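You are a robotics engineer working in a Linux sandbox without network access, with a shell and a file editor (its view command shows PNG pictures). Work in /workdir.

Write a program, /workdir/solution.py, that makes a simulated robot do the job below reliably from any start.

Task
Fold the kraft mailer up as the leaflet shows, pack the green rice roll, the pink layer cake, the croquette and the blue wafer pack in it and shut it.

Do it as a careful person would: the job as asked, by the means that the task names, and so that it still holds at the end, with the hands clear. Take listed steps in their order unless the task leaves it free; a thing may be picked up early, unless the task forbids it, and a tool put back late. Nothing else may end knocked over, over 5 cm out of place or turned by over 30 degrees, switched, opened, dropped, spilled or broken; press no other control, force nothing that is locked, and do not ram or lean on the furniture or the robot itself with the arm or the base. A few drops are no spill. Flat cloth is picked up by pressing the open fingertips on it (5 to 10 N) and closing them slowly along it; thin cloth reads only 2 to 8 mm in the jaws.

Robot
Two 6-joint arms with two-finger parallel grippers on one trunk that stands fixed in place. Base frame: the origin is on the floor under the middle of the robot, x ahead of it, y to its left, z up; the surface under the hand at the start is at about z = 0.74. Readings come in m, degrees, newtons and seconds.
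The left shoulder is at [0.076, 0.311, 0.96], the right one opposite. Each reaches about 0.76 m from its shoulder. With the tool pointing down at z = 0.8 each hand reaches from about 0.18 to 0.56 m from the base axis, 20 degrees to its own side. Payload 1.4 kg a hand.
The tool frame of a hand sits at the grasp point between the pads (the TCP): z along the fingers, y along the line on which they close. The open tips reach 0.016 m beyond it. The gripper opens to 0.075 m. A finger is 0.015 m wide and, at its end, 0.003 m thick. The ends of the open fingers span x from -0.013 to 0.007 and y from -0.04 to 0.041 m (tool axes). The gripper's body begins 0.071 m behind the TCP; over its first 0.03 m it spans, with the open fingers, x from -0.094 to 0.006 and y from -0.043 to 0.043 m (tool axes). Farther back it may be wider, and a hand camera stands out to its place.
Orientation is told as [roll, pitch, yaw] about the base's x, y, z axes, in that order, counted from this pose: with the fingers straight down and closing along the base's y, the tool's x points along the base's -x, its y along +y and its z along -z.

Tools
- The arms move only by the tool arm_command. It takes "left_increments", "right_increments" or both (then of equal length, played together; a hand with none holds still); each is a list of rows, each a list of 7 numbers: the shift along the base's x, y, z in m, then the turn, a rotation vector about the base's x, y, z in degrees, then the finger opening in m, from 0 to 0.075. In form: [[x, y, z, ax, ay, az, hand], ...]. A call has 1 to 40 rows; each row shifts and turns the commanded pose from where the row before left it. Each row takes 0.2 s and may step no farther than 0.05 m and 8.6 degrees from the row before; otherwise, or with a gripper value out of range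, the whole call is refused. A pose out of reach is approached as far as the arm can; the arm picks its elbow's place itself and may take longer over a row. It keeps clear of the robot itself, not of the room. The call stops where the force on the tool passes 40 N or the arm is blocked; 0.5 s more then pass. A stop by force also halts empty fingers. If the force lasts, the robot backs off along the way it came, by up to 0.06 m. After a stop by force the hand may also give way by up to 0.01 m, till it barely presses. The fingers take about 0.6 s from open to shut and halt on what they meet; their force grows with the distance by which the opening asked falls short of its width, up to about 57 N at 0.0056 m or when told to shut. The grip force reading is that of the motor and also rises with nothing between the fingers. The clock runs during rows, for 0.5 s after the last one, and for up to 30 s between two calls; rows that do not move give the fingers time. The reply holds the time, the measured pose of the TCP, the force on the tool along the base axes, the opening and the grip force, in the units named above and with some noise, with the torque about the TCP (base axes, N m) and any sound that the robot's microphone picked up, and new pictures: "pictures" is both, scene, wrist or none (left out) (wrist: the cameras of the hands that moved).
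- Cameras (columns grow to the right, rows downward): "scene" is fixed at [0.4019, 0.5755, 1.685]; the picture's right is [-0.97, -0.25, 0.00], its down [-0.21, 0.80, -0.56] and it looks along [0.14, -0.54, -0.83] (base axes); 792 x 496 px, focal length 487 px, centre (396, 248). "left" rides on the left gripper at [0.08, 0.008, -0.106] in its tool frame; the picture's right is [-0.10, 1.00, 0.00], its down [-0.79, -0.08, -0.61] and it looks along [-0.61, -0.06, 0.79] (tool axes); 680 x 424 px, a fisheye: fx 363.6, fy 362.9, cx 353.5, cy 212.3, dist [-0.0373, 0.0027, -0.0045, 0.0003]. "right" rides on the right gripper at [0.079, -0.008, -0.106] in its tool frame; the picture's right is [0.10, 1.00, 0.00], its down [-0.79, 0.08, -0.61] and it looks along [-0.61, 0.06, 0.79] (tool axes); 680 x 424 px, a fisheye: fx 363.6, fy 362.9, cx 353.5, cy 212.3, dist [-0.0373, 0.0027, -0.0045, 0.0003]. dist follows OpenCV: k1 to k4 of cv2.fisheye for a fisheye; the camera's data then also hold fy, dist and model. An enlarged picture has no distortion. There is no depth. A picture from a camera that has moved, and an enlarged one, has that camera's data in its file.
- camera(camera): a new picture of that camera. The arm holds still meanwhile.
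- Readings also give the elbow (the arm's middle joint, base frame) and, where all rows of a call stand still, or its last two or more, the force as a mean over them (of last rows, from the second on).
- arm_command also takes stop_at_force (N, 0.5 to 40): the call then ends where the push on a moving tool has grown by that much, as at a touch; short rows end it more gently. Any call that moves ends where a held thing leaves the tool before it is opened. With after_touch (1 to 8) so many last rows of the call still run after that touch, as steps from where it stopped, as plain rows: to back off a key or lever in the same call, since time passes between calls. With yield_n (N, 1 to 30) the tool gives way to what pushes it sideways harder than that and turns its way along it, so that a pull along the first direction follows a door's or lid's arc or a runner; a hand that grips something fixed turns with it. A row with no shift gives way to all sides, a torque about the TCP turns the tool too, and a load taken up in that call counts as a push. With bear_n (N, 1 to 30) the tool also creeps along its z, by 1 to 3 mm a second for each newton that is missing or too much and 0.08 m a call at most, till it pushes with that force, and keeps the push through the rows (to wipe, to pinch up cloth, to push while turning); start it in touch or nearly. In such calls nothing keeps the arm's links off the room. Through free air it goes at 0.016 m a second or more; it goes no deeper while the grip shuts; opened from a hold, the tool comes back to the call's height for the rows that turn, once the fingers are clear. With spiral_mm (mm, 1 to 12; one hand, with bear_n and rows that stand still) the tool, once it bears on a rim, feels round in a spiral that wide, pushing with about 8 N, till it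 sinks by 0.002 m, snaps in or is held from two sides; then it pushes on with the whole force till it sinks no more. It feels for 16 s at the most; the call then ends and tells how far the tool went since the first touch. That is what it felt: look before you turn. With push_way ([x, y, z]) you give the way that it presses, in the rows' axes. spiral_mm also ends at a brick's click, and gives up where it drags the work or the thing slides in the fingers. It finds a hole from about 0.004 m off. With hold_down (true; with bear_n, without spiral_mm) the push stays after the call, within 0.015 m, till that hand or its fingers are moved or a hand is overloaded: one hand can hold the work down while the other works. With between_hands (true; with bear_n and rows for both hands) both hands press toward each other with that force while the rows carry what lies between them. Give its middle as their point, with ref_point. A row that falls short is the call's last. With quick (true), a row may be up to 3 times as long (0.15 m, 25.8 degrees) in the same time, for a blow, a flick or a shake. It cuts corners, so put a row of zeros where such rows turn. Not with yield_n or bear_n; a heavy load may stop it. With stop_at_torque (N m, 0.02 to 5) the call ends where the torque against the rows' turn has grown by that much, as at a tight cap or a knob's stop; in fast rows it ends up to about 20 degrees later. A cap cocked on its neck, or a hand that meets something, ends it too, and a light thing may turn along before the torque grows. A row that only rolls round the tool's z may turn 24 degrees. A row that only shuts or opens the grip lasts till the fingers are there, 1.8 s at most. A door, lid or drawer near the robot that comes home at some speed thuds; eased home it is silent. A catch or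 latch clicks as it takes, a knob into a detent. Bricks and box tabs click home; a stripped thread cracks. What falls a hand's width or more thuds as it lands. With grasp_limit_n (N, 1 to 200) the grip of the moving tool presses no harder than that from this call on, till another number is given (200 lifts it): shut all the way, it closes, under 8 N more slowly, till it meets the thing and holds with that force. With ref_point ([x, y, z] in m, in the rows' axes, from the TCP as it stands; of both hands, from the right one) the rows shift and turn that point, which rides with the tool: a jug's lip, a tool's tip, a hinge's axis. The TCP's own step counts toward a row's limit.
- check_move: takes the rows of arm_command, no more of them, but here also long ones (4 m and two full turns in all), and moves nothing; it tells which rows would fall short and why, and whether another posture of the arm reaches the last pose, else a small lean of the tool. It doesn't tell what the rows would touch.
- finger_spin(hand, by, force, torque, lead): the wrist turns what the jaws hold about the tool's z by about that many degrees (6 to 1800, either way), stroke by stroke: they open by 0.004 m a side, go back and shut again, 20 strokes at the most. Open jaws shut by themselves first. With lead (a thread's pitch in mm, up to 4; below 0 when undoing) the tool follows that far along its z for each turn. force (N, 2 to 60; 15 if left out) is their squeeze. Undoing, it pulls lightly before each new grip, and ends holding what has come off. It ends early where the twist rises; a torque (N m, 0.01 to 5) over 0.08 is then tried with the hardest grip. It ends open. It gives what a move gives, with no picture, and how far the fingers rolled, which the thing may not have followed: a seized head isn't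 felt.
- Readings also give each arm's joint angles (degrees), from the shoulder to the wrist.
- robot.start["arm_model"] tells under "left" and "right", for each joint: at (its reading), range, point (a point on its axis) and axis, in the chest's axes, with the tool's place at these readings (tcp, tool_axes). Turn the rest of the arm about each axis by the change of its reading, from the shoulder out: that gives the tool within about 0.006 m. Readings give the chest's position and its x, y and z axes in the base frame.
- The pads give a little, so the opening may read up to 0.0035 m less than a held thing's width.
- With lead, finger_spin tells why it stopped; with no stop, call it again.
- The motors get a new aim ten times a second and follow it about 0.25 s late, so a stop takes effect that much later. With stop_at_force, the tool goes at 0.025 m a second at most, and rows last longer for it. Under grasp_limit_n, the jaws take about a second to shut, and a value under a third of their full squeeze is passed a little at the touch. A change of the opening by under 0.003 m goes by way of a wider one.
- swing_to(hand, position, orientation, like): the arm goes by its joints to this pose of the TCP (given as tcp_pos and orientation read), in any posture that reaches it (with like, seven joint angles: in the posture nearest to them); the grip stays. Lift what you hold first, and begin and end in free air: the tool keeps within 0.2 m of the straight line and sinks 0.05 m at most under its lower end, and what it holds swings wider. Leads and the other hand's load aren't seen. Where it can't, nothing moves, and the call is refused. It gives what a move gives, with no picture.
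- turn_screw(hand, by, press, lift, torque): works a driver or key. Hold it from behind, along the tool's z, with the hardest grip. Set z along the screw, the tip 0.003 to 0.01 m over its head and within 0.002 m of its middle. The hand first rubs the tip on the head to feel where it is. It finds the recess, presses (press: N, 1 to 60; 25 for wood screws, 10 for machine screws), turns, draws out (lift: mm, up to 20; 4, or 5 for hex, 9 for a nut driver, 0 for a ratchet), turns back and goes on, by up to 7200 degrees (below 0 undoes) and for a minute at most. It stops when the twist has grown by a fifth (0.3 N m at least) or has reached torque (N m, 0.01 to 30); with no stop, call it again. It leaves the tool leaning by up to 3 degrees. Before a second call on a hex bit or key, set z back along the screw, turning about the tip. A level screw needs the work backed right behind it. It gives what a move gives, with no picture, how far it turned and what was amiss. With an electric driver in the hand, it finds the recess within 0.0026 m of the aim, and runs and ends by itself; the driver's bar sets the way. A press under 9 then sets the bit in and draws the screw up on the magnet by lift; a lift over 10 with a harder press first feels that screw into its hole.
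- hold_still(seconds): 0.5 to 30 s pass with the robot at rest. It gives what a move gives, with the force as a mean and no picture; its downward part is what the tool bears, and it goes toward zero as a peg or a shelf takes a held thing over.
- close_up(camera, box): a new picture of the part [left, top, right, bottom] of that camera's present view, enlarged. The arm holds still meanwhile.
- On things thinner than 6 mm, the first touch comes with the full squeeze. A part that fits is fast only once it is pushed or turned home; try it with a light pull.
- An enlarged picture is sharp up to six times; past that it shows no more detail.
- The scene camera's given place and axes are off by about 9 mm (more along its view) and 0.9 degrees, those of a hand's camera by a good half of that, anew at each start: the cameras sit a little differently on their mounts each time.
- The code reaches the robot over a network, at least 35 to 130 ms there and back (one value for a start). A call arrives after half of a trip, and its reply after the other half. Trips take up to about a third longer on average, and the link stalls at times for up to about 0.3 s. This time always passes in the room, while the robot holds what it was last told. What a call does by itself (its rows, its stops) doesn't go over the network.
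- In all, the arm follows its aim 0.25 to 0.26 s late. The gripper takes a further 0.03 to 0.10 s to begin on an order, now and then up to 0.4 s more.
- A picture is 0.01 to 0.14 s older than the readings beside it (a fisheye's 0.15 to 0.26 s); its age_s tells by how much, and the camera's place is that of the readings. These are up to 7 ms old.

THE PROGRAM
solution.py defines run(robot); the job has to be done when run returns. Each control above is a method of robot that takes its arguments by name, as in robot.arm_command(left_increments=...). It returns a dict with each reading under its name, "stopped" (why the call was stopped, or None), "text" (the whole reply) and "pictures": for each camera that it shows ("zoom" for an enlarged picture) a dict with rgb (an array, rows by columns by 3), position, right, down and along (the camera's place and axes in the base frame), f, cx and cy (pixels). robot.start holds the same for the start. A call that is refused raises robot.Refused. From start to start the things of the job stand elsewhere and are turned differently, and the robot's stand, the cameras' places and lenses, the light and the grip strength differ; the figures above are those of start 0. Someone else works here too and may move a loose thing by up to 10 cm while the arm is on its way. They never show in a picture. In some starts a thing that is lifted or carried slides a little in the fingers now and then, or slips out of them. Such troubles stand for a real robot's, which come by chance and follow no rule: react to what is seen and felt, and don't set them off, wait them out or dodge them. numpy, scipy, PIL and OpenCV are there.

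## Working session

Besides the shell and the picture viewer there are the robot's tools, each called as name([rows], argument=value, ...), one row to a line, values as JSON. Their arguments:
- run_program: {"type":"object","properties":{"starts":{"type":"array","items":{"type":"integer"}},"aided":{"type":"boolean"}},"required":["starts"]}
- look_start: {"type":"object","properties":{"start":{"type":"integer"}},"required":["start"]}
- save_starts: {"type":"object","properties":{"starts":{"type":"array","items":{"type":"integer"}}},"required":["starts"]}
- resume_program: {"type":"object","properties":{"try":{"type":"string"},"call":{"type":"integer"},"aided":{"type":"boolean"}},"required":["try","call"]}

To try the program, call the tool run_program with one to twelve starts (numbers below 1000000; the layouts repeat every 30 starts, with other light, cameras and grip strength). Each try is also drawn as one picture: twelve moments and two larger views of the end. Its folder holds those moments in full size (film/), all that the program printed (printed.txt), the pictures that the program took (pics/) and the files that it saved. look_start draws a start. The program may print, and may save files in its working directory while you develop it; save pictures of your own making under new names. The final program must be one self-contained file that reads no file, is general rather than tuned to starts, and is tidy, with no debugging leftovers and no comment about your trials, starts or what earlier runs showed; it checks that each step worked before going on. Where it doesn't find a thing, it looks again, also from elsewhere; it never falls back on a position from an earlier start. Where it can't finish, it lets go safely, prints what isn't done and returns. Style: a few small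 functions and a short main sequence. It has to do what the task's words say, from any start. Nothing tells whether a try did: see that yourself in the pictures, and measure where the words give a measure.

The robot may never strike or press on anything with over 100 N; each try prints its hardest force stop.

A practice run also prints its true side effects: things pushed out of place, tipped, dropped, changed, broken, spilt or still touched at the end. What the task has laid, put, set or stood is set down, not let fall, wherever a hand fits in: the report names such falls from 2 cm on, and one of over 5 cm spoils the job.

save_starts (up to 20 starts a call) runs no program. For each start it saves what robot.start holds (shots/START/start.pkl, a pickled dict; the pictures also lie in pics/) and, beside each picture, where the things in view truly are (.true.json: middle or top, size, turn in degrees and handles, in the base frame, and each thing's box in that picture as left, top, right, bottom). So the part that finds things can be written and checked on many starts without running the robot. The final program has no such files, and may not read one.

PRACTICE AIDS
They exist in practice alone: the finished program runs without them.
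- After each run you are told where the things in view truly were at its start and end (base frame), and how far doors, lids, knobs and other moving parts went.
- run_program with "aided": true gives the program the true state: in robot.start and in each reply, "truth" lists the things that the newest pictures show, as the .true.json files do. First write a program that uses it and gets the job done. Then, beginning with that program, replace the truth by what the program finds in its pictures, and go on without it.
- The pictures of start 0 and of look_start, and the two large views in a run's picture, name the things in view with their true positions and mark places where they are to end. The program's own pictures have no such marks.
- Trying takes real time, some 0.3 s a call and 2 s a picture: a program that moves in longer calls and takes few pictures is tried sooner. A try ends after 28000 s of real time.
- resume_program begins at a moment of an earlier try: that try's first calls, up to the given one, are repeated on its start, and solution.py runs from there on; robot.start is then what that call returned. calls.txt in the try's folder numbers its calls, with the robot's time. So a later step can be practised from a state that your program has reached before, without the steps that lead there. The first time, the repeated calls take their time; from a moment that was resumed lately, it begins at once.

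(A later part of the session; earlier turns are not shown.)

```bash
cd /workdir; cat src/i_pack.py src/j_lid.py
```

```text
# ---------------------------------------------------------------- packing

class Snack:
    """A snack's hand, hue and least colour strength, size, the shape of its coloured part, and its u in the box."""

    def __init__(self, name, hand, hue, strength, size, corner, foot, u):
        self.name, self.hand, self.hue, self.strength, self.u = name, hand, hue, strength, u
        self.size = np.array(size) / 1000
        ball = unit(np.array([p for p in np.ndindex(3, 3, 3) if p != (1, 1, 1)]) - 1) * corner / 1000
        core = np.array(list(np.ndindex(2, 2, 2))) * 2 - 1
        self.shape = (core[:, None] * (self.size / 2 - corner / 1000) + ball).reshape(-1, 3)
        self.shape[:, 2] = np.maximum(self.shape[:, 2], foot / 1000 - self.size[2] / 2)

    def patches(self, picture):
        """The convex outlines of the patches of this snack's colour."""
        log = np.log(cv2.GaussianBlur(picture['rgb'].astype(np.float32), (0, 0), 0.8) + 8)
        colour = ((log[..., 0] - log[..., 1]) + 1j * (log[..., 2] - log[..., 1])) * np.exp(-1j * np.radians(self.hue))
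        least = max(self.strength, np.percentile(colour.real, 90) + 0.1)
        mask = (colour.real > least) & (np.abs(colour.imag) < 0.44 * colour.real) & (log.max(2) > 3.6)
        mask = (cv2.blur(mask.astype(np.float32), (3, 3)) > 0.4).astype(np.uint8)
        near = int(0.016 * picture['f'] / max(picture['position'][2] - TABLE, 0.1))
        count, groups = cv2.connectedComponents(cv2.dilate(mask, np.ones((near, near))))
        patches = [np.argwhere((groups == k) & (mask > 0))[:, ::-1] for k in range(1, count)]
        return [cv2.convexHull(np.ascontiguousarray(p, np.int32))[:, 0] + 0.5 for p in patches if len(p) > 25]

    def find(self, belief, picture, z=TABLE + 0.0135):
        """The snack's middle, the yaw of its length, and how well its patch fits (0 to 1); None if it is not seen."""
        cam, best = belief.camera(picture)[0], None

        def footprint(pixels):
            m = cv2.moments(cv2.convexHull((1000 * on_plane(cam, pixels, z)[:, :2]).astype(np.float32)))
            spread = np.sqrt(np.abs(np.linalg.eigvalsh([[m['mu20'], m['mu11']], [m['mu11'], m['mu02']]])) / max(m['m00'], 1))
            return (np.array([m['m10'], m['m01'], 0.0]) / max(m['m00'], 1) / 1000 + UP * z,
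                    np.degrees(np.arctan2(2 * m['mu11'], m['mu20'] - m['mu02'])) / 2, spread + 1e-3)

        for patch in self.patches(picture):
            seen = middle, yaw, _ = footprint(patch)
            if not (0.12 < middle[0] < 0.85 and abs(middle[1]) < 0.7):
                continue
            for _ in range(6):
                drawn = footprint(project(cam, middle + self.shape @ spin(UP, yaw).T))
                middle, yaw = middle + seen[0] - drawn[0], yaw + np.clip(wrap(2 * (seen[1] - drawn[1])) / 2, -15, 15)
            fit = np.prod(np.minimum(seen[2] / drawn[2], drawn[2] / seen[2]))
            if fit > 0.35 and (best is None or fit > best[2]):
                best = middle, yaw, fit
        return best


SNACKS = [Snack('green rice roll', 'left', -114, 0.35, (66, 28, 21), 8, 0, -43),
          Snack('pink layer cake', 'left', 28, 0.34, (54, 32, 20), 1, 12, -46),
          Snack('croquette', 'right', -68, 0.62, (66, 27, 21), 10, 0, 29),
          Snack('blue wafer pack', 'right', 124, 0.26, (61, 32, 18), 3, 0, 29)]


def spot(rig, snack, *cameras):
    """The best sight of a snack in new pictures of these cameras, or None."""
    sights = [snack.find(rig.belief, rig.picture(camera)) for camera in cameras]
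    return max([sight for sight in sights if sight], key=lambda sight: sight[2], default=None)


def search(rig, snack):
    """Look for a snack from several places until it is seen."""
    side = SIDE[snack.hand]
    for x, y, camera in ((0.38, 0.38, -AHEAD), (0.36, 0.25, side * LEFT), (0.34, 0.45, side * LEFT - AHEAD),
                         (0.34, 0.3, -side * LEFT - AHEAD), (0.45, 0.3, -AHEAD)):
        rig.travel({snack.hand: (np.array([x, side * y, 0.98]), tool_axes(UP, camera), 0.0)})
        sight = spot(rig, snack, snack.hand)
        if not sight or sight[2] < 0.6:
            sight = max([s for s in (sight, spot(rig, snack, 'scene')) if s], key=lambda s: s[2], default=None)
        if sight:
            return sight
    raise Failed(f'the {snack.name} was not found')


def grip_axes(hand, sight):
    """The most upright way of the hand to span a snack that lies so; None if it is out of reach."""
    tip, yaw = sight[0] - UP * 0.0065, sight[1]
    home, card = unit((hand.chain.points[1] - tip) * [1, 1, 0]), hand.belief.card()
    for lean, tilt, twist in ((0, 0, 0), (0, 6, 0), (12, 6, 0), (24, 8, 0), (24, 10, 12), (30, 10, 20), (34, 10, 27)):
        for way in sorted((spin(UP, yaw + half) @ AHEAD for half in (0, 180)), key=lambda way: -way @ home):
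            way = spin(UP, np.clip(np.degrees(np.arcsin(np.cross(way, home)[2])), -twist, twist)) @ way
            across = np.cross(UP, way)
            axes = spin(way, -tilt * np.sign(across @ home)) @ tool_axes(leaning(way, lean), way)
            if all(card.clears(tip + UP * z, axes) and hand.reaches(tip + UP * z, axes) for z in (0.0, 0.06)):
                return axes
    return None


def lower(rig, name, tip, slack):
    """Go gently down to a point. Returns whether the fingertips got to within so much of its height."""
    rig.move({name: [(tip, None, None)]}, speed=0.007)
    return rig.hands[name].pose()[0][2] < tip[2] + slack


def holds(rig, snack):
    hand = rig.hands[snack.hand]
    return 0.014 < hand.opening < snack.size[1] + 0.008 and hand.squeeze > 4


def pick(rig, snack, sight, spare):
    """Close in on a snack, looking on the way, and take it with fingers this much wider. Returns whether it is held."""
    name, height = snack.hand, 0.06
    for _ in range(6):
        tip = sight[0] * [1, 1, 0] + UP * (TABLE + 0.007)
        axes = grip_axes(rig.hands[name], sight)
        if axes is None:
            return False
        across = unit(axes[:, 1] * [1, 1, 0])
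        askew = abs(across @ spin(UP, sight[1]) @ AHEAD)
        rig.travel({name: (tip + UP * height, axes, snack.size[1] + spare + 0.02 * askew)})
        before, sight = sight, spot(rig, snack, name)
        log('pick', snack.name, height, sight and (sight[0] * 1000, round(sight[1]), round(sight[2], 2)), rig.robot.seen.get(snack.name, {}).get('centre'), rig.robot.seen.get(snack.name, {}).get('yaw'), 'lean', round(np.degrees(np.arccos(-axes[2, 2]))))  #D
        if not sight:
            return False
        shift = sight[0] - before[0]
        if abs(shift @ across) > 0.009 or np.linalg.norm(shift) > 0.02 or abs(wrap(2 * (sight[1] - before[1]))) > 16:
            rig.move({name: [(tip + UP * 0.06, None, None)]})
            height = 0.06
        elif height > 0.03:
            height = 0.026
        else:
            tip += (shift + across * (shift @ across)) / 2
            if lower(rig, name, tip, 0.009):
                rig.move({name: [(None, None, 0.0)]}, grasp_limit_n=14, rest=2)
            rig.move({name: [(tip + UP * 0.04, None, None)]}, speed=0.012)
            return holds(rig, snack)
    return False


def set_down(rig, snack, tip):
    """Lower a held snack until it lies, open the fingers a little and draw them out along their length."""
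    name, hand = snack.hand, rig.hands[snack.hand]
    lower(rig, name, tip, 1.0)
    rig.move({name: [(None, None, hand.opening + more) for more in (0.0, 0.004, 0.008)]}, grasp_limit_n=200, rest=1)
    rig.move({name: [(tip - 0.04 * hand.aim[1][:, 2], None, None)]}, speed=0.02)


def packing_pose(rig, name, lean, row):
    """A function that gives the pose of a hand that is to reach a row of the box, at any place about the box."""
    def pose(u, v, z):
        card = rig.belief.card()
        return card.at(u, v, z), tool_axes(slanted(card, name, lean, 21 if row > 0 else 5), card.way(-SIDE[name], 0)), None

    return pose


def lay_in(rig, snack, pose, v):
    """From over the box, lower a snack where there is most room, move it over to its place and set it down."""
    name, hand, belief, u = snack.hand, rig.hands[snack.hand], rig.belief, snack.u
    for _ in range(4):
        if not holds(rig, snack):
            return
        rig.move({name: [pose(u, -18, 95)]})
        picture = rig.picture(name)
        belief.loosen(8, 4)
        belief.update([picture])
        tip = hand.pose()[0]
        sight = snack.find(belief, picture, tip[2] + 0.0065)
        off = np.clip(1000 * (sight[0] - tip) @ belief.card().axes[:, 0] - 4 * SIDE[name], -20, 20) if sight else 0.0
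        log('held', snack.name, round(hand.opening, 4), sight and (belief.card().local(sight[0]) - belief.card().local(tip), round(sight[1]), round(sight[2], 2)))  #D
        way_in = np.sign(u) * 44 - off, min(v, 16)
        rig.move({name: [pose(*way_in, 80)]})
        if all(lower(rig, name, pose(*way_in, z)[0], 0.008) for z in (46, 19)):
            rig.move({name: [pose(u - off, v, 19)]}, speed=0.008)
            set_down(rig, snack, pose(u - off, v, 8 if v > 0 else 4)[0])
            rig.move({name: [pose(u, -18, 100)]})
            return
    raise Failed(f'the {snack.name} would not go into the box')


def place(rig, snack):
    """Carry a snack low and wide of the lid's wing to the box and lay it in, or else back to where it lay."""
    name, hand, own = snack.hand, rig.hands[snack.hand], -SIDE[snack.hand]
    (tip, axes), card = hand.aim, rig.belief.card()
    row = -19 if any(other.hand == name for other in SNACKS if other.name in rig.packed) else 33
    pose = packing_pose(rig, name, min(np.degrees(np.arcsin(-axes[2, 0])), 22), row)
    wide = tip + card.way(own, 0) * max(260 - own * card.local(tip)[0], 0) / 1000
    way = [(tip, axes, None), (wide, axes, None), pose(own * 260, -40, 48)]
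    try:
        for goal in way[1:]:
            rig.travel({name: goal})
        if not rig.look(*HANDS, mm=4).near(*box_place(rig)):
            raise Failed('the box has been moved')
        way += [pose(own * 180, -20, 48), pose(own * 160, -20, 95)]
        rig.move({name: way[3:]})
        lay_in(rig, snack, pose, row)
    except Failed:
        if holds(rig, snack):
            rig.move({name: [(np.maximum(hand.aim[0], [0, -1, way[-1][0][2]]), None, None)]})
            for goal in way[::-1]:
                rig.travel({name: goal})
            set_down(rig, snack, tip - UP * 0.04)
        raise


def slide(rig, name, point, axes, way, force):
    """Press the shut fingertips on a point and move them on by a way, with what lies under them."""
    rig.travel({name: (point + UP * 0.05, axes, 0.0)})
    rig.move({name: [(point + UP * 0.025, None, None)]})
    lower(rig, name, point - UP * 0.004, 1.0)
    rig.move({name: [(point, None, None, -force * UP), (point + way, None, None, force * (0.5 * unit(way) - UP))]}, speed=0.01)
    rig.lift_off(name, 0.06)


def coax(rig, snack, sight):
    """Draw a snack that lies beyond the hand's grasp nearer, with its tray or else by its top. Returns its new sight."""
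    name, hand = snack.hand, rig.hands[snack.hand]
    home = (hand.chain.points[1] - sight[0]) * [1, 1, 0]
    way = unit(home) * np.clip(np.linalg.norm(home) - 0.545, 0.04, 0.08)
    axes = hand.within_reach(sight[0] + UP * 0.03, tool_axes(UP, SIDE[name] * np.cross(home, UP) + 0.3 * home), 0.49)
    rig.travel({name: (sight[0] + 0.03 * unit(home) + UP * 0.04, axes, 0.0)})
    middle, yaw, _ = spot(rig, snack, name) or sight
    beside = spin(UP, yaw) @ LEFT * 0.036
    beside *= np.sign(beside @ home)
    slide(rig, name, middle + beside - UP * 0.01, axes, way, 7)
    sight = search(rig, snack)
    log('coax', snack.name, middle * 1000, way * 1000, sight[0] * 1000)  #D
    if (sight[0] - middle) @ way > 0.35 * way @ way:
        rig.strokes_back.append((name, middle + beside / 2 - UP * 0.01 + 0.8 * way, axes, -way, 7))
        return sight
    slide(rig, name, sight[0] + UP * snack.size[2] / 2, axes, 0.035 * unit(way), 4)
    return search(rig, snack)


def too_far(rig, snack, sight, spare):
    """Whether a snack would be beyond the hand's grasp if it lay so much farther from the shoulder."""
    hand = rig.hands[snack.hand]
    away = unit((sight[0] - hand.chain.points[1]) * [1, 1, 0])
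    return not in_box(rig, sight) and grip_axes(hand, (sight[0] + spare * away, sight[1])) is None


def in_box(rig, sight):
    return bool(sight) and (np.abs(rig.belief.card().local(sight[0])[:2]) < [88, 58]).all()


def pack_one(rig, snack, tries):
    """Make one try at packing a snack. Returns whether it is then seen to lie in the box."""
    sight = search(rig, snack)
    for _ in range(3 * (tries > 0)):
        if too_far(rig, snack, sight, 0.008 * tries):
            sight = coax(rig, snack, sight)
    if not in_box(rig, sight) and pick(rig, snack, sight, (0.03, 0.03, 0.013)[tries % 3]):
        place(rig, snack)
        picture = rig.picture(snack.hand)
        rig.belief.loosen(5, 3)
        rig.belief.update([picture])
        sight = snack.find(rig.belief, picture, TABLE + 0.012)
        log('packed', snack.name, sight and (rig.belief.card().local(sight[0]), round(sight[1]), round(sight[2], 2)))  #D
    rig.move({snack.hand: [(np.maximum(rig.hands[snack.hand].aim[0], [0, -1, 0.86]), None, None)]})
    rig.park(snack.hand)
    return in_box(rig, sight)


def pack(rig):
    """Pack the snacks in turn; one that is far off or will not come waits until the others are in."""
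    centre_box(rig)
    for tries in range(6):
        for snack in SNACKS:
            if snack.name not in rig.packed and pack_one(rig, snack, tries):
                rig.packed.add(snack.name)
    for snack in SNACKS:
        if snack.name not in rig.packed:
            raise Failed(f'the {snack.name} could not be packed')


def overhang(rig, name, viewer):
    """How far the outermost snack on a hand's side reaches towards its wall, and its top, as the other hand sees it."""
    rig.travel({viewer: (*packing_pose(rig, viewer, 10, 0)(-SIDE[viewer] * 110, 0, 120)[:2], 0.075)})
    picture = rig.picture(viewer)
    rig.belief.loosen(3, 2)
    rig.belief.update([picture])
    rig.park(viewer)
    card, ends = rig.belief.card(), []
    for snack in SNACKS:
        sight = snack.find(rig.belief, picture, TABLE + 0.012)
        if snack.hand == name and in_box(rig, sight) and sight[2] > 0.6:
            along = -SIDE[name] * card.local(sight[0] + snack.shape @ spin(UP, sight[1]).T)[:, 0]
            ends.append((along.max(), *card.local(sight[0])[:2], 1000 * snack.size[2] + 1))
    log('lanes', name, np.array(ends).round().tolist())  #D
    return max(ends, default=(0, 0, 0, 0))


def clear_lanes(rig):
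    """Slide a snack that lies where a wing of the lid is to come down towards the middle of the box."""
    for name, viewer, limit in (('left', 'right', 80), ('right', 'left', 69)):
        for _ in range(3):
            end, u, v, top = overhang(rig, name, viewer)
            if end <= limit:
                break
            pose = packing_pose(rig, name, 10, v)
            rig.travel({name: (*pose(u, -18, 105)[:2], 0.0)})
            slide(rig, name, *pose(u, v, top)[:2], rig.belief.card().way(SIDE[name], 0) * (end - limit + 6) / 1000, 4)
            rig.move({name: [pose(u, -18, 105)]})
            rig.park(name)


def return_trays(rig):
    """Slide a tray that was drawn nearer back to where it stood."""
    while rig.strokes_back:
        stroke = rig.strokes_back.pop()
        slide(rig, *stroke)
        rig.park(stroke[0])


# ---------------------------------------------------------------- the lid

def follow(rig, angles, poses, speed=0.02):
    """Take creases to new angles, with each hand posed by a function of the card."""
    belief = rig.belief
    end = belief.x.copy()
    end[[belief.index(crease) for crease in angles]] = np.radians(list(angles.values()))
    count = 2 + int(np.abs(end - belief.x).max() / np.radians(10))
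    cards = [Card(state) for state in np.linspace(belief.x[belief.CARD], end[belief.CARD], count)[1:]]
    rig.move({name: [pose(card) for card in cards] for name, pose in poses.items()}, speed=speed, turning=6)
    for crease, angle in angles.items():
        belief.expect(crease, angle, 4)
    belief.loosen(3, 1.5)


def lid_hold(rig):
    return Hold(rig, 'right', 'lid', (53, 196, 0.8), (1.43, 1), (-1, 1.43))


def wing_hinge(card):
    lid = card.R[NAMES.index('lid')]
    return Hinge(card.on('lid', 83.3, 196), lid[:, 0], lid[:, 2])


def wing_path(card, hold):
    """The open hand's way round the right wing: one finger folds it flat, the other backs the lid."""
    hinge, axes = wing_hinge(card), hold.pose(card)[1]
    stations = ((-15, 75, 20), (-20, 34, 20), (0, 32, 20), (30, 32, 32), (60, 32, 43), (90, 32, 45), (110, 32, 38),
                (130, 32, 27), (150, 31, 16), (170, 30, 6))
    return [(hinge.at(angle, lever, 2) - hinge.up * gap / 2000, axes, gap / 1000,
             np.interp(angle, [0, 90, 150], [0, 3, 0]) * hinge.way(angle + 90)) for angle, lever, gap in stations]


def fingertip(panel, point, axes, force):
    """A pose function for shut fingertips that push on the outer face of a panel."""
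    k = NAMES.index(panel)
    return lambda card: (card.on(panel, *point), axes, 0.0, force * card.R[k][:, 2])


def right_wing(rig):
    """While the left hand steadies the lid, the right one folds its wing flat and pinches wing and lid together."""
    rig.look(*HANDS, mm=4)
    steady = Hold(rig, 'left', 'lid', (-60, 208), (-1.43, 1), (-1, -1.43), 85)
    steady.take()
    card, hold = rig.look('right'), lid_hold(rig)
    path = wing_path(card, hold)
    rig.travel({'right': (path[0][0] + card.axes @ [0.02, -0.04, 0.03], *path[0][1:3])})
    rig.move({'right': path[:1]})
    rig.move({'right': path[1:]}, speed=0.015)
    rig.move({'right': [(*hold.pose(card), 0.0)]}, rest=3)
    if not 0.0015 < rig.hands['right'].opening < 0.007:
        raise Failed('the right wing could not be folded')
    rig.belief.expect('wing R', 172, 1)
    rig.holds['right'] = 'lid'
    steady.release()


def left_wing(rig):
    """The left hand pushes its wing in, and the right one lowers the lid until that wing is inside the wall."""
    if not lid_hold(rig).held():
        right_wing(rig)
    card = rig.look('left')
    axes = tool_axes(slanted(card, 'left', 55, 0), card.way(-1, 0))
    wing = fingertip('wing L', (-121, 192, -5), axes, 2)
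    rig.move({'left': [(card.on('wing L', u, v, -12), axes, 0.0) for u, v in ((-175, 200), (-121, 192))]}, speed=0.04)
    follow(rig, {'wing L': 102}, {'left': wing})
    peek(rig, 'left')  #D
    follow(rig, {'lid': 45}, {'left': wing, 'right': rig.riding('right', 'lid')})
    card = rig.belief.card()
    rig.move({'left': [(card.on('wing L', -121, 192, -20), None, None),
                       (card.on('wing L', -121, 192, -60) + UP * 0.05, None, None)]})
    rig.belief.expect('wing L', 88, 4)


def push_tuck(rig, axes, stages):
    """Go through stages of lid angle, tuck angle and lever: the right hand leads the lid, the left one the tuck."""
    belief, left, k, keep = rig.belief, rig.hands['left'], NAMES.index('tuck'), rig.riding('right', 'lid')
    force = left.push @ belief.card().R[k]
    for lid, tuck, lever in stages:
        belief.expect('lid', lid, 3)
        belief.expect('tuck', tuck, 6)
        card = belief.card()
        goal = card.on('tuck', -5, 233.8 + lever, -3)
        for _ in range(3):
            push = card.R[k] @ force
            rig.move({'left': [(goal, axes, 0.0, push)], 'right': [(*keep(card), -push * [1, 1, 0.7])]})
            short = (goal - left.pose()[0]) @ card.R[k] * [0, 1, 1]
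            force = np.clip(force + 200 * short, [0, -4, 0], [0, 4, 12])
            if np.linalg.norm(short) < 0.004:
                break
    peek(rig, 'left', force)  #D
    return rig.look(*HANDS, mm=6)


def tuck_in(rig):
    """The left fingertips bend the tuck and keep it bent while the right hand lowers it behind the front wall."""
    belief, left = rig.belief, rig.hands['left']
    if not lid_hold(rig).held():
        left_wing(rig)
    for more in (0, 4, 8):
        card = belief.card()
        axes = tool_axes(slanted(card, 'left', 25, 28), card.way(-1, 0))
        rig.travel({'left': (card.at(-130, -30, 210), axes, 0.0)})
        card = rig.look(*HANDS, unsure=['tuck'])
        first = min(card.angle['tuck'], 40)
        belief.expect('tuck', first, 6)
        rig.move({'left': [(belief.card().on('tuck', -5, 280, off), axes, 0.0) for off in (-35, -10)]})
        push_tuck(rig, axes, [(card.angle['lid'], tuck, min(47, 70 - 0.29 * tuck)) for tuck in np.arange(first + 10, 115, 10)])
        push_tuck(rig, axes, [(46, 117 + more, 36), (52, 118 + more, 36)])
        card = push_tuck(rig, axes, [(58, 116 + more, 36), (64, 112 + more, 36), (72, 105, 36)])
        inside = card.local(left.pose()[0])[1] > -61
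        log('finger', card.local(left.pose()[0]))  #D
        rig.move({'left': [(card.on('tuck', -5, 264, -25), None, None), (card.at(-20, -85, 135), None, None)],
                  'right': [(None, None, None)]})
        belief.expect('tuck', 100, 5)
        if rig.look('left', guesses=[{'tuck': 60}]).angle['tuck'] > 80 and inside:
            return
        follow(rig, {'lid': 45, 'tuck': 60}, {'right': rig.riding('right', 'lid')})
    raise Failed('the tuck would not go in behind the front wall')


def hand_over(rig, axes):
    """The left hand takes the lid over, and the right one draws out from under it."""
    rig.move({'left': [(rig.belief.card().on('lid', -15, 195, -40), axes, 0.0)]})
    card = rig.look('left')
    finger = fingertip('lid', (-15, 195, -2), axes, 3)
    rig.move({'left': [(card.on('lid', -15, 195, -8), axes, 0.0), finger(card)]}, speed=0.01)
    (tip, grip), (across, along, inward) = rig.hands['right'].aim, card.R[NAMES.index('lid')].T
    pivot, rig.holds['right'] = tip + 0.03 * across, None
    rig.move({'right': [(pivot + spin(along, a) @ (tip - pivot) - up * inward, spin(along, a) @ grip, gap) for a, gap, up in
                        ((0, 0.004, 0), (7, 0.009, 0), (14, 0.018, 0.002), (22, 0.032, 0.005))]}, turning=4)
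    peek(rig, 'left')  #D
    tip, grip = rig.hands['right'].aim
    rig.move({'right': [(tip - 0.1 * grip[:, 2], None, None)]}, speed=0.015)
    rig.belief.expect('wing R', 100, 5)
    rig.park('right')
    rig.look('right', mm=8)


def shut_lid(rig):
    """The left fingertips push the lid down onto the walls and hold it there a while."""
    card = rig.belief.card()
    axes = tool_axes(slanted(card, 'left', 20, 0), card.way(-1, 0))
    if lid_hold(rig).held():
        hand_over(rig, axes)
    elif card.angle['tuck'] < 70:
        raise Failed('the tuck is outside the front wall')
    else:
        rig.travel({'left': (card.on('lid', -15, 195, -40), axes, 0.0)})
    finger = fingertip('lid', (-15, 195, -2), axes, 3)
    follow(rig, {'lid': 90, 'tuck': 88}, {'left': finger})
    rig.move({'left': [(None, None, None, -8 * UP)]})
    rig.wait(6)
    peek(rig, 'left')  #D
    down = card.local(rig.hands['left'].pose()[0])[2] < 72
    rig.lift_off('left')
    rig.park(*HANDS, x=card.origin[0] - 0.02)
    rig.belief.expect('lid', 89 if down else 75, 3)
    card = rig.look(*HANDS, 'scene', mm=6, guesses=[{'lid': 63, 'tuck': 35}, {'wing L': 55}])
    if not down or card.angle['lid'] < 83 or min(card.angle['tuck'], card.angle['wing L']) < 70:
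        raise Failed('the lid did not stay shut')
```

```bash
cd /workdir; cat src/g_walls.py src/h_sides.py
```

```text
# ---------------------------------------------------------------- front and back wall

class Hinge:
    """Places and directions about a crease whose flap points `out` when flat and `up` when folded square."""

    def __init__(self, point, out, up=UP):
        self.point, self.out, self.up = point, out, up

    def way(self, degrees):
        return self.out * np.cos(np.radians(degrees)) + self.up * np.sin(np.radians(degrees))

    def at(self, degrees, lever, behind=0.0):
        """The place so many mm from the crease along a flap at this angle, and so many behind the flap."""
        return self.point + (lever * self.way(degrees) + behind * self.way(degrees - 90)) / 1000


def scoop(rig, name, hinge, length, angle):
    """Catch the edge of a flap that lies flat with one finger's pad, and raise the flap by an angle.

    A try that slips off still leaves the edge a little off the table, so that the next one gets under it.
    """
    hand, gap, force = rig.hands[name], 0.066, 5.0

    def pad(point, lean, push=np.zeros(3)):
        axes = tool_axes(leaning(hinge.out, lean), np.cross(UP, hinge.out) * SIDE[name])
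        return point - hinge.way(-lean) * gap / 2, axes, gap, push

    def beside(off, z, lean, forward=0.0, down=0.0):
        return pad(hinge.at(0, length + off, -z), lean, -forward * hinge.out - down * UP)

    def catch(lean):
        return [beside(off, z, lean, forward, down) for off, z, forward, down in (
            (9, 10, 0, 0), (9, 5, 0, 0), (9, 1, 0, 0), (9, -1, 0, 2), (6, -1, 2, 3), (2, -1, 4, 3), (-2, -1, force, 3),
            (-2, -1, force, 3), (0, -1, force, 2), (0, -1, force, 0))]

    rig.move({name: [beside(12, 80, 5), beside(12, 12, 5)]}, speed=0.045)
    rig.move({name: catch(4) + [beside(0, 1, 4, force), beside(0, 3, 4, force), beside(0, 3, 4), beside(12, 4, 4)]})
    for lean in (4, 4, 2, 2, 6, 6, 4, 4):
        rig.move({name: catch(lean)})
        before = hand.pose()[0] + hinge.way(-lean) * gap / 2
        rig.move({name: [beside(0, z, lean + more, force) for z, more in ((1, 0), (3, 0), (4, 5), (5, 12), (6, 18))]})
        flown = (before - hand.pose()[0] - hinge.way(-lean - 18) * gap / 2) @ hinge.out
        log('scoop', round(1000 * flown))  #D
        if flown < 0.009:
            break
        rig.move({name: [beside(0, 12, lean)]})
    first = np.degrees(10 / length)
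    rig.move({name: [pad(hinge.at(first, length), 38, -force * hinge.out)]
              + [pad(hinge.at(a, length - 15), 38, hinge.way(a + 90) * 150 / length - forward * hinge.out)
                 for a, forward in zip(np.linspace(2 * first, angle, 5), (force, 4, 2, 2, 2))]}, speed=0.02)
    rig.wait(3)
    rig.move({name: [pad(hinge.at(angle - 15, length - 15), 38), pad(hinge.at(angle - 20, length + 25), 38)]})


def sweep(rig, name, hinge, stations):
    """Push a wall round its crease with the shut fingers, through stations of angle, lever and lean."""
    path = []
    for a, b in zip(stations, stations[1:]):
        for angle, lever, lean in np.linspace(a, b, 2 + int(abs(b[0] - a[0]) / 10))[bool(path):]:
            axes = tool_axes(leaning(hinge.out, lean), np.cross(UP, hinge.out) * SIDE[name])
            push = hinge.way(angle + 90) * np.interp(angle, [20, 60, 135], [0, 130, 190]) / lever
            path.append((hinge.at(angle, lever, 3), axes, 0.0, push))
    rig.move({name: path}, speed=0.025)


class Hold:
    """One hand's pinch on a panel, by which it bends that panel's creases and holds or moves the whole box.

    The point and the directions of the wrist and of the hand camera are given in the flat blank.
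    """

    def __init__(self, rig, name, panel, point, wrist, camera, clear=70):
        self.rig, self.name, self.panel, self.clear = rig, name, panel, clear
        self.point, self.wrist, self.camera = np.r_[point, 0.0][:3], unit([*wrist, 0]), unit([*camera, 0])

    def pose(self, card, off=0.0):
        R = card.R[NAMES.index(self.panel)]
        return card.on(self.panel, *(self.point + off * self.wrist)), tool_axes(R @ self.wrist, R @ self.camera)

    def held(self):
        return self.rig.holds.get(self.name) == self.panel

    def take(self):
        """Pinch the panel, unless the hand has it already."""
        rig, name = self.rig, self.name
        if not self.held():
            rig.travel({name: (*self.pose(rig.belief.card(), self.clear), 0.04)})
            card = rig.look(name)
            tip, axes = self.pose(card)
            rig.move({name: [(*self.pose(card, self.clear), 0.04), (tip, axes, 0.04)]}, speed=0.02)
            log('take', name, self.panel, 1000 * (rig.hands[name].pose()[0] - tip) @ axes)  #D
            if (tip - rig.hands[name].pose()[0]) @ axes[:, 2] > 0.01:
                raise Failed(f'the {name} fingers landed on an edge')
            rig.move({name: [(None, None, 0.02), (None, None, 0.01), (None, None, 0.0)]}, rest=2)
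            if rig.hands[name].opening < 0.00055:
                raise Failed(f'the {name} hand missed the panel that it was to pinch')
            rig.holds[name] = self.panel
        return self

    def lead(self, end, lift=0.0, force=3.0):
        """Move the hand as its panel moves when the mailer goes over to another state."""
        belief, pose = self.rig.belief, self.rig.riding(self.name, self.panel)
        path = [(*pose(Card(state)), -force * UP) for state in np.linspace(belief.x[belief.CARD], end, 7)]
        if lift:
            tip = path[-1][0]
            path = ([(tip + UP * lift, axes, 0.0) for tip, axes, _, _ in path[:1] + path]
                    + [(tip + UP * z, None, None) for z in np.linspace(lift, 0, 5)[1:]]
                    + [(tip, None, None, -share * force * UP) for share in (0.5, 1.0)])
        self.rig.move({self.name: path[1:]}, speed=0.02, turning=6)

    def bend(self, angles, force=3.0):
        belief = self.rig.belief
        end = belief.x.copy()
        end[[belief.index(crease) for crease in angles]] = np.radians(list(angles.values()))
        self.lead(end[belief.CARD], force=force)
        for crease, angle in angles.items():
            belief.expect(crease, angle, 3)
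        belief.loosen(3, 1.5)

    def carry(self, x, y, yaw, lift=0.012):
        belief = self.rig.belief
        end = belief.x[belief.CARD].copy()
        end[:3] = x, y, end[2] + np.radians(wrap(yaw - np.degrees(end[2])))
        self.lead(end, lift)
        belief.x[belief.CARD] = end
        belief.loosen(5, 3)

    def roll(self, degrees, force=3.0):
        """Tip the box by so much about its edge on this hand's side."""
        card = self.rig.belief.card()
        (tip, axes), edge = self.rig.hands[self.name].aim, card.at(-SIDE[self.name] * 92, 0, 0)
        R = spin(card.way(0, -SIDE[self.name]), degrees)
        self.rig.move({self.name: [(edge + R @ (tip - edge), R @ axes, 0.0, -force * UP)]}, turning=4)

    def release(self):
        if self.held():
            tip, axes = self.rig.hands[self.name].aim
            self.rig.holds[self.name] = None
            self.rig.move({self.name: [(None, None, width) for width in (0.004, 0.008, 0.014, 0.022, 0.03)]
                           + [(tip - (self.clear + 10) / 1000 * axes[:, 2], None, None)]})
            self.rig.belief.loosen(3, 1.5)


def front_hold(rig, name):
    u = -SIDE[name]
    return Hold(rig, name, 'front', (u * 59, -100), (u * 0.53, -1), (u, 0))


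def flatten_front(rig, name, force):
    """With the outer finger of the hand that pinches it, press the front wall down and let it rise again.

    Returns whether the wall went nearly flat.
    """
    card, hand, gap = rig.belief.card(), rig.hands[name], 0.04
    hinge = Hinge(card.at(-SIDE[name] * 64, -58, 0.8), card.way(0, -1))
    axes = tool_axes(slanted(card, name, 29, 25), card.way(-SIDE[name], 0))
    across = axes[:, 1] * np.sign(axes[:, 1] @ card.way(0, 1)) * gap / 2

    def pad(angle, push=0.0):
        return hinge.at(angle, 51, 2) + across, axes, gap, push * hinge.way(angle + 85)

    rig.holds[name] = None
    rig.move({name: [pad(88), pad(100, 3), pad(115, 4), pad(130, 4.5), pad(145, 7), pad(155, force - 2), pad(163, force)]},
             speed=0.015)
    rig.wait(8)
    peek(rig, name)  #D
    _, ahead, higher = card.local(hand.pose()[0]) - card.local(hand.aim[0])
    rig.move({name: [pad(145, 4), pad(130), pad(115), pad(100), pad(92), (pad(92)[0] - 0.07 * axes[:, 2], None, None)]})
    rig.belief.loosen(3, 1.5)
    if ahead < -12:
        raise Failed('the finger slid off the front wall')
    rig.belief.expect('front', 98, 6)
    for side in 'LR':
        rig.belief.expect('front ear ' + side, -40, 8)
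    return higher < 5


def crease_front(rig):
    """While one hand holds the base down, the other lifts the front wall off the table."""
    card, name, holder, side = rig.belief.card(), rig.front_hand, rig.lid_hand, SIDE[rig.lid_hand]
    rig.press_on(holder, card.at(30 * side, 15, 1.6), tool_axes(leaning(card.way(0, 1), 45), card.way(-side, 0)), 20)
    card = rig.look(name)
    for _ in range(4):
        if card.angle['front'] < 25:
            scoop(rig, name, Hinge(card.at(30 * side, -58, 0.8), card.way(0, -1)), 61, 74)
            rig.belief.expect('front', 25, 12)
            card = rig.look(name, unsure=['front'])
    if card.angle['front'] < 25:
        raise Failed('the front wall could not be lifted off the table')
    rig.move({name: [(card.at(30 * side, -130, 90), None, None)]})
    rig.lift_off(holder)
    rig.belief.expect('front', card.angle['front'] - 6, 5)


def get_under_lid(rig):
    """One hand presses the front wall down, which tips the blank up, and the other slides its fingers under the lid."""
    card, name, tipper, side = rig.belief.card(), rig.lid_hand, rig.front_hand, SIDE[rig.lid_hand]
    axes = tool_axes(leaning(card.way(0, -1), 15), card.way(-side, 0))
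    rig.travel({name: (card.at(0, 330, 90), tool_axes(leaning(card.way(0, 1), 55), card.way(-side, 0)), 0.0),
                tipper: (card.at(0, -80, 90), axes, 0.0)})
    card = rig.look(*HANDS, mm=4)
    front, back = (Hinge(card.at(0, v * 58, 0.8), card.way(0, v)) for v in (-1, 1))
    under, flat = max(4, card.angle['back'] - 12), card.angle['back'] < 16
    arc = [(front.at(angle, 42, -1), None, None) for angle in np.linspace(card.angle['front'] + 20, 0, 8)]
    sweep(rig, name, back, [(under + 12, 275, 55), (under, 265, 55)])
    if flat:
        rig.move({tipper: arc + [(None, None, None, -2 * UP)]}, speed=0.02)
    peek(rig, tipper)  #D
    sweep(rig, name, back, [(under, 265, 55), (under, 205, 55)])
    if flat:
        rig.move({tipper: arc[::-1] + [(card.at(0, -70, 90), None, None)]}, speed=0.02)
        rig.belief.expect('front', 30, 5)
    return under


def raise_back(rig):
    """While one hand holds the base down, the other bends the back wall over until it will stay upright."""
    name, holder, side = rig.lid_hand, rig.front_hand, SIDE[rig.lid_hand]
    under, card = get_under_lid(rig), rig.belief.card()
    rig.press_on(holder, card.at(0, -28, 1.6), tool_axes(leaning(card.way(0, -1), 45), card.way(-side, 0)), 20)
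    rig.belief.expect('back', under + 3, 4)
    rig.belief.expect('lid', 5, 3)
    card = rig.look(*HANDS, mm=5)
    hinge = Hinge(card.at(0, 58, 0.8), card.way(0, 1))
    sweep(rig, name, hinge, [(under, 205, 55), (max(under, 55), 210, 55), (70, 170, 55), (75, 45, 50), (120, 45, 30),
                             (153, 45, 22)])
    rig.wait(15)
    peek(rig, name)  #D
    sweep(rig, name, hinge, [(153, 45, 22), (70, 45, 35), (55, 80, 45)])
    for crease, angle in (('back', 82), ('lid', 0), ('back ear L', -6), ('back ear R', -6)):
        rig.belief.expect(crease, angle, 6)
    rig.move({name: [(card.at(0, 200, 120), None, None)]}, speed=0.045)
    rig.travel({name: (card.at(-60 * side, 290, 240), tool_axes(UP, side * LEFT), 0.075)})
    rig.lift_off(holder, 0.05)
    if rig.look(*HANDS, unsure=['back']).angle['back'] < 68:
        raise Failed('the back wall did not stay up')


def turn_round(rig):
    """Carry the mailer round by its front wall, so that this wall faces the robot."""
    name, side = rig.front_hand, SIDE[rig.lid_hand]
    x, y, bearing = rig.station(0.25, 0.42)
    yaw = bearing - 90 + 15 * side
    hold = Hold(rig, name, 'front', (40 * side, -100), (0, -1), (-side, 0)).take()
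    hold.bend({'front': 88})
    rig.wait(4)
    hold.bend({'front': 78})
    hold.carry(x + 0.015, y, yaw)
    rig.look(rig.lid_hand)
    hold.bend({'front': 56})
    hold.carry(x + 0.015 + 0.2 * abs(y), y, yaw, lift=0)
    hold.release()
    rig.belief.expect('front', 50, 8)
    rig.park(name)
    if abs(wrap(rig.look(*HANDS, mm=6, unsure=['front', 'back']).yaw - yaw)) > 25:
        raise Failed('the mailer could not be turned round')


def raise_front(rig):
    """Square the mailer and bend its front wall so far that it stands upright by itself."""
    name, holder, side = rig.lid_hand, rig.front_hand, SIDE[rig.lid_hand]
    x, y, bearing = rig.station(0.25, 0.42)
    hold = front_hold(rig, name).take()
    hold.bend({'front': 90})
    hold.carry(x, y, bearing - 90)
    card = rig.look(holder, unsure=['front', 'back'])
    if not card.near(x, y, bearing - 90):
        raise Failed('the mailer could not be set square')
    rig.press_on(holder, card.at(44 * side, 30, 1.6), tool_axes(slanted(card, holder, 30, 8), card.way(side, 0)), 16)
    for force in (15, 19, 23):
        hold.take()
        if flatten_front(rig, name, force):
            break
    rig.lift_off(holder)
    rig.park(*HANDS)
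    if rig.look(*HANDS, unsure=['front']).angle['front'] < 85:
        raise Failed('the front wall did not stay up')


# ---------------------------------------------------------------- ears and side walls

LETTER = {'left': 'L', 'right': 'R'}
BACK_STOP = 91.5  # the angle at which the back wall's folded ears meet the base
SPRUNG = (30, 25, 35)  # the angles to which the creases of a side wall go back if its tabs do not hold


def side_creases(letter):
    return [f'{part} {letter}' for part in ('outer', 'top', 'inner')]


def slanted(card, name, outward, forward):
    """The direction that leans from the vertical to the hand's own side and to the box's front by these angles."""
    return unit(UP + np.tan(np.radians(outward)) * card.way(-SIDE[name], 0) + np.tan(np.radians(forward)) * card.way(0, -1))


def fold_ear(rig, name, wall, most=172):
    """Sweep the ear on this hand's side of the front or back wall round, nearly flat against that wall."""
    card, back = rig.belief.card(), wall == 'back'
    own, ear = card.way(-SIDE[name], 0), f'{wall} ear {LETTER[name]}'
    hinge = Hinge(card.on(wall, -SIDE[name] * 89.4, 84 if back else -84), own, card.R[NAMES.index(wall)][:, 2])
    axes = tool_axes(slanted(card, name, *((42, 22) if back else (32, -8))), own + 0.45 * back * card.way(0, 1))
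    first = min(card.angle[ear], 60) - 6
    rig.move({name: [(hinge.at(first, 110, 12) + UP * 0.06, axes, 0.0), (hinge.at(first, 85, 12), None, None),
                     (hinge.at(first, 37, 10), None, None)]}, speed=0.04)
    rig.move({name: [(hinge.at(a, 35, 5) - UP * np.interp(a, [70, 130], [0, 0.012 * back]), None, None, 2.5 * hinge.way(a + 90))
                     for a in np.linspace(first, most, 11)[1:]]}, speed=0.02)
    rig.wait(5 if back else 1.5)
    peek(rig, name)  #D
    rig.move({name: [(hinge.at(a, 35, 5), None, None) for a in range(most - 20, 45, -20)]
              + [(hinge.at(30, 90) + UP * 0.05, None, None)]})
    rig.belief.expect(ear, 90, 8)
    rig.belief.doubt('back', 5)


def side_path(card, name):
    """The open hand's way to a side flap, and its way round it: it raises the flap and rolls the inner wall down."""
    own, front, u = card.way(-SIDE[name], 0), card.way(0, -1), -SIDE[name]
    foot, top = Hinge(card.at(u * 91.7, -15, 0.8), own), Hinge(card.at(u * 88.5, -15, 62.8), UP, -own)

    def pose(hinge, angle, lever, outward, forward, gap, force):
        axes = spin(np.cross(UP, own), outward) @ tool_axes(leaning(front, forward), front)
        across = axes[:, 1] * np.sign(axes[:, 1] @ own)
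        return hinge.at(angle, lever, 2) + across * gap / 2000, axes, gap / 1000, force * hinge.way(angle + 90)

    roll = [pose(top, 90, 52, 25, 25, 62, 2), pose(top, 120, 52, 18, 25, 55, 2), pose(top, 150, 52, 8, 25, 34, 1),
            pose(top, 175, 50, 0, 25, 14, 0)]
    if card.angle['outer ' + LETTER[name]] > 30:
        return [pose(foot, 80, 90, 45, 25, 75, 0), pose(top, 55, 55, 42, 25, 72, 0)] + roll
    return [pose(foot, 8, 145, 35, 0, 0, 0), pose(foot, 7, 105, 40, 0, 0, 0), pose(foot, 30, 110, 45, 5, 0, 1),
            pose(foot, 50, 113, 45, 10, 0, 1), pose(foot, 70, 114, 35, 20, 25, 1), pose(foot, 90, 114, 25, 25, 50, 1),
            pose(top, 30, 52, 25, 25, 55, 2), pose(top, 60, 52, 25, 25, 60, 2)] + roll


def click_home(rig, name, holder, clicks):
    """Squeeze a rolled wall and push its inner layer down, harder each time, until so many tabs have clicked."""
    hand, tip = rig.hands[name], rig.hands[name].aim[0]
    for squeeze, push in ((28, 13), (40, 16), (40, 20), (55, 24)):
        with suppress(Failed):
            rig.move({name: [(tip, None, 0.0)]}, grasp_limit_n=squeeze, rest=2)
        if hand.opening < 0.0035:
            return False
        if hand.opening < 0.009:
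            if push > 16:
                holder.release()
            rig.move({name: [(tip, None, 0.0)]}, grasp_limit_n=0.75 * push, rest=1)
            rig.move({name: [(tip - UP * 0.003, None, 0.0, -push * UP)]}, rest=2)
        peek(rig, name, hand.opening, rig.clicks)  #D
        if rig.clicks >= clicks:
            rig.move({name: [(tip, None, 0.0)]}, grasp_limit_n=200, rest=2)
            return True
    return False


def roll_side(rig, name, holder):
    """Raise the side wall on this hand's side, roll its inner wall down and press its tabs home."""
    belief, L = rig.belief, LETTER[name]
    path, creases = side_path(belief.card(), name), side_creases(L)
    rig.move({name: [(path[0][0] + UP * 0.08, *path[0][1:3]), path[0]]}, speed=0.04)
    if path[0][0][2] < TABLE + 0.04:
        holder.roll(9)
        rig.move({name: [path[1]]})
        holder.roll(-9, 8)
    holder.bend({'back': 88.5}, force=8)
    rig.move({name: path[1:-3]}, speed=0.015)
    holder.bend({'back': 90}, force=8)
    for crease, angle, give in zip(creases, (88, 87, 11), (2, 5, 4)):
        belief.expect(crease, angle, give)
    path = side_path(rig.look(name, mm=5), name)
    rig.move({name: path[-3:]}, speed=0.015)
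    peek(rig, name, 'rolled')  #D
    if click_home(rig, name, holder, 2 if name == rig.front_hand else 4):
        for crease in creases:
            belief.expect(crease, 90, 0.5)
        rig.holds[name] = creases[0]
        return
    rig.move({name: [pose[:3] for pose in path[:-5:-1]] + [(path[-4][0] + UP * 0.07, None, 0.075)]}, grasp_limit_n=200)
    rig.park(name)
    for crease, angle in zip(creases, SPRUNG):
        belief.expect(crease, angle, 12)
    if rig.look(name, 'scene', mm=5, unsure=creases, guesses=[dict.fromkeys(creases, 90)]).angle[creases[0]] < 30:
        belief.expect('back ear ' + L, 10, 12)
    raise Failed(f'the tabs of the {name} wall did not click home')


def side_hold(rig, name):
    u = -SIDE[name]
    return Hold(rig, name, 'outer ' + LETTER[name], (u * 124, -12, 2.5), (u, -0.55), (0, -1))


def ear_hold(rig, name):
    """The steepest pinch on a back ear that the arm reaches, however far the back wall leans."""
    u, card = -SIDE[name], rig.belief.card()
    holds = [Hold(rig, name, 'back ear ' + LETTER[name], (u * 120, 92), (u * slope, 1), (u, -slope))
             for slope in (0.9, 1.1, 1.3, 1.5)]
    return next((hold for hold in holds if all(rig.hands[name].reaches(*hold.pose(card, off), 0.5) for off in (0, 70))),
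                holds[-1])


def open_ears(card, name):
    return [wall for wall in ('back', 'front') if card.angle[f'{wall} ear {LETTER[name]}'] < 72]


def fold_ears(rig, name):
    """Fold in both ears on one hand's side while the other hand holds the front wall."""
    card = rig.look(name, unsure=['back'])
    for _ in range(5):
        if open_ears(card, name):
            wall = open_ears(card, name)[0]
            fold_ear(rig, name, wall)
            card = rig.look(name, unsure=[f'{wall} ear {LETTER[name]}', 'back'])
    if open_ears(card, name):
        raise Failed(f'the {name} ears did not stay folded')


def first_ears(rig):
    name = rig.front_hand
    if open_ears(rig.belief.card(), name):
        hold = front_hold(rig, rig.lid_hand).take()
        hold.bend({'front': 90})
        fold_ears(rig, name)
        hold.release()
        rig.belief.expect('front', 92, 4)
        rig.park(*HANDS)
    if open_ears(rig.look(*HANDS, unsure=['back', 'back ear ' + LETTER[name], 'front ear ' + LETTER[name]]), name):
        raise Failed(f'the {name} ears did not stay folded')


def second_ears(rig):
    front_hold(rig, rig.front_hand).take().bend({'front': 90})
    fold_ears(rig, rig.lid_hand)


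def first_side(rig):
    """While one hand holds the back wall upright by its ear, the other rolls its side wall."""
    name = rig.front_hand
    if any(open_ears(rig.belief.card(), hand) for hand in HANDS):
        first_ears(rig)
        second_ears(rig)
    hold = ear_hold(rig, rig.lid_hand).take()
    hold.bend({'back': 93, hold.panel: 90}, force=8)
    front_hold(rig, name).release()
    rig.belief.expect('front', 92, 4)
    rig.park(name)
    if rig.look(name, unsure=['back']).angle['back'] < 82:
        raise Failed('the back wall could not be held upright')
    rig.belief.expect('back', BACK_STOP, 0.5)
    rig.hands[hold.name].aim = rig.hands[hold.name].pose()
    roll_side(rig, name, hold)
    hold.release()
    rig.belief.expect('back', 89, 2)
    rig.park(hold.name)


def second_side(rig):
    """While one hand holds the finished side wall, the other rolls its own."""
    name, hold = rig.lid_hand, side_hold(rig, rig.front_hand).take()
    rig.look(name)
    roll_side(rig, name, hold)
    side_hold(rig, name).release()
    rig.park(name)


def box_place(rig):
    return 0.442, np.clip(rig.station(0.17, 0.0)[1], -0.05, 0.05), -90


def centre_box(rig):
    """Set the box where both hands reach into it, unless it stands there and is free."""
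    hold = side_hold(rig, rig.front_hand)
    if not hold.held():
        card = rig.look(*HANDS, mm=4)
        if card.near(*box_place(rig)):
            return
        hold = side_hold(rig, 'left' if card.origin[1] > box_place(rig)[1] else 'right')
    hold.take().carry(*box_place(rig))
    hold.release()
    rig.park(*HANDS)
    if not rig.look(*HANDS, 'scene', mm=5).near(*box_place(rig)):
        raise Failed('the box could not be set in place')
```

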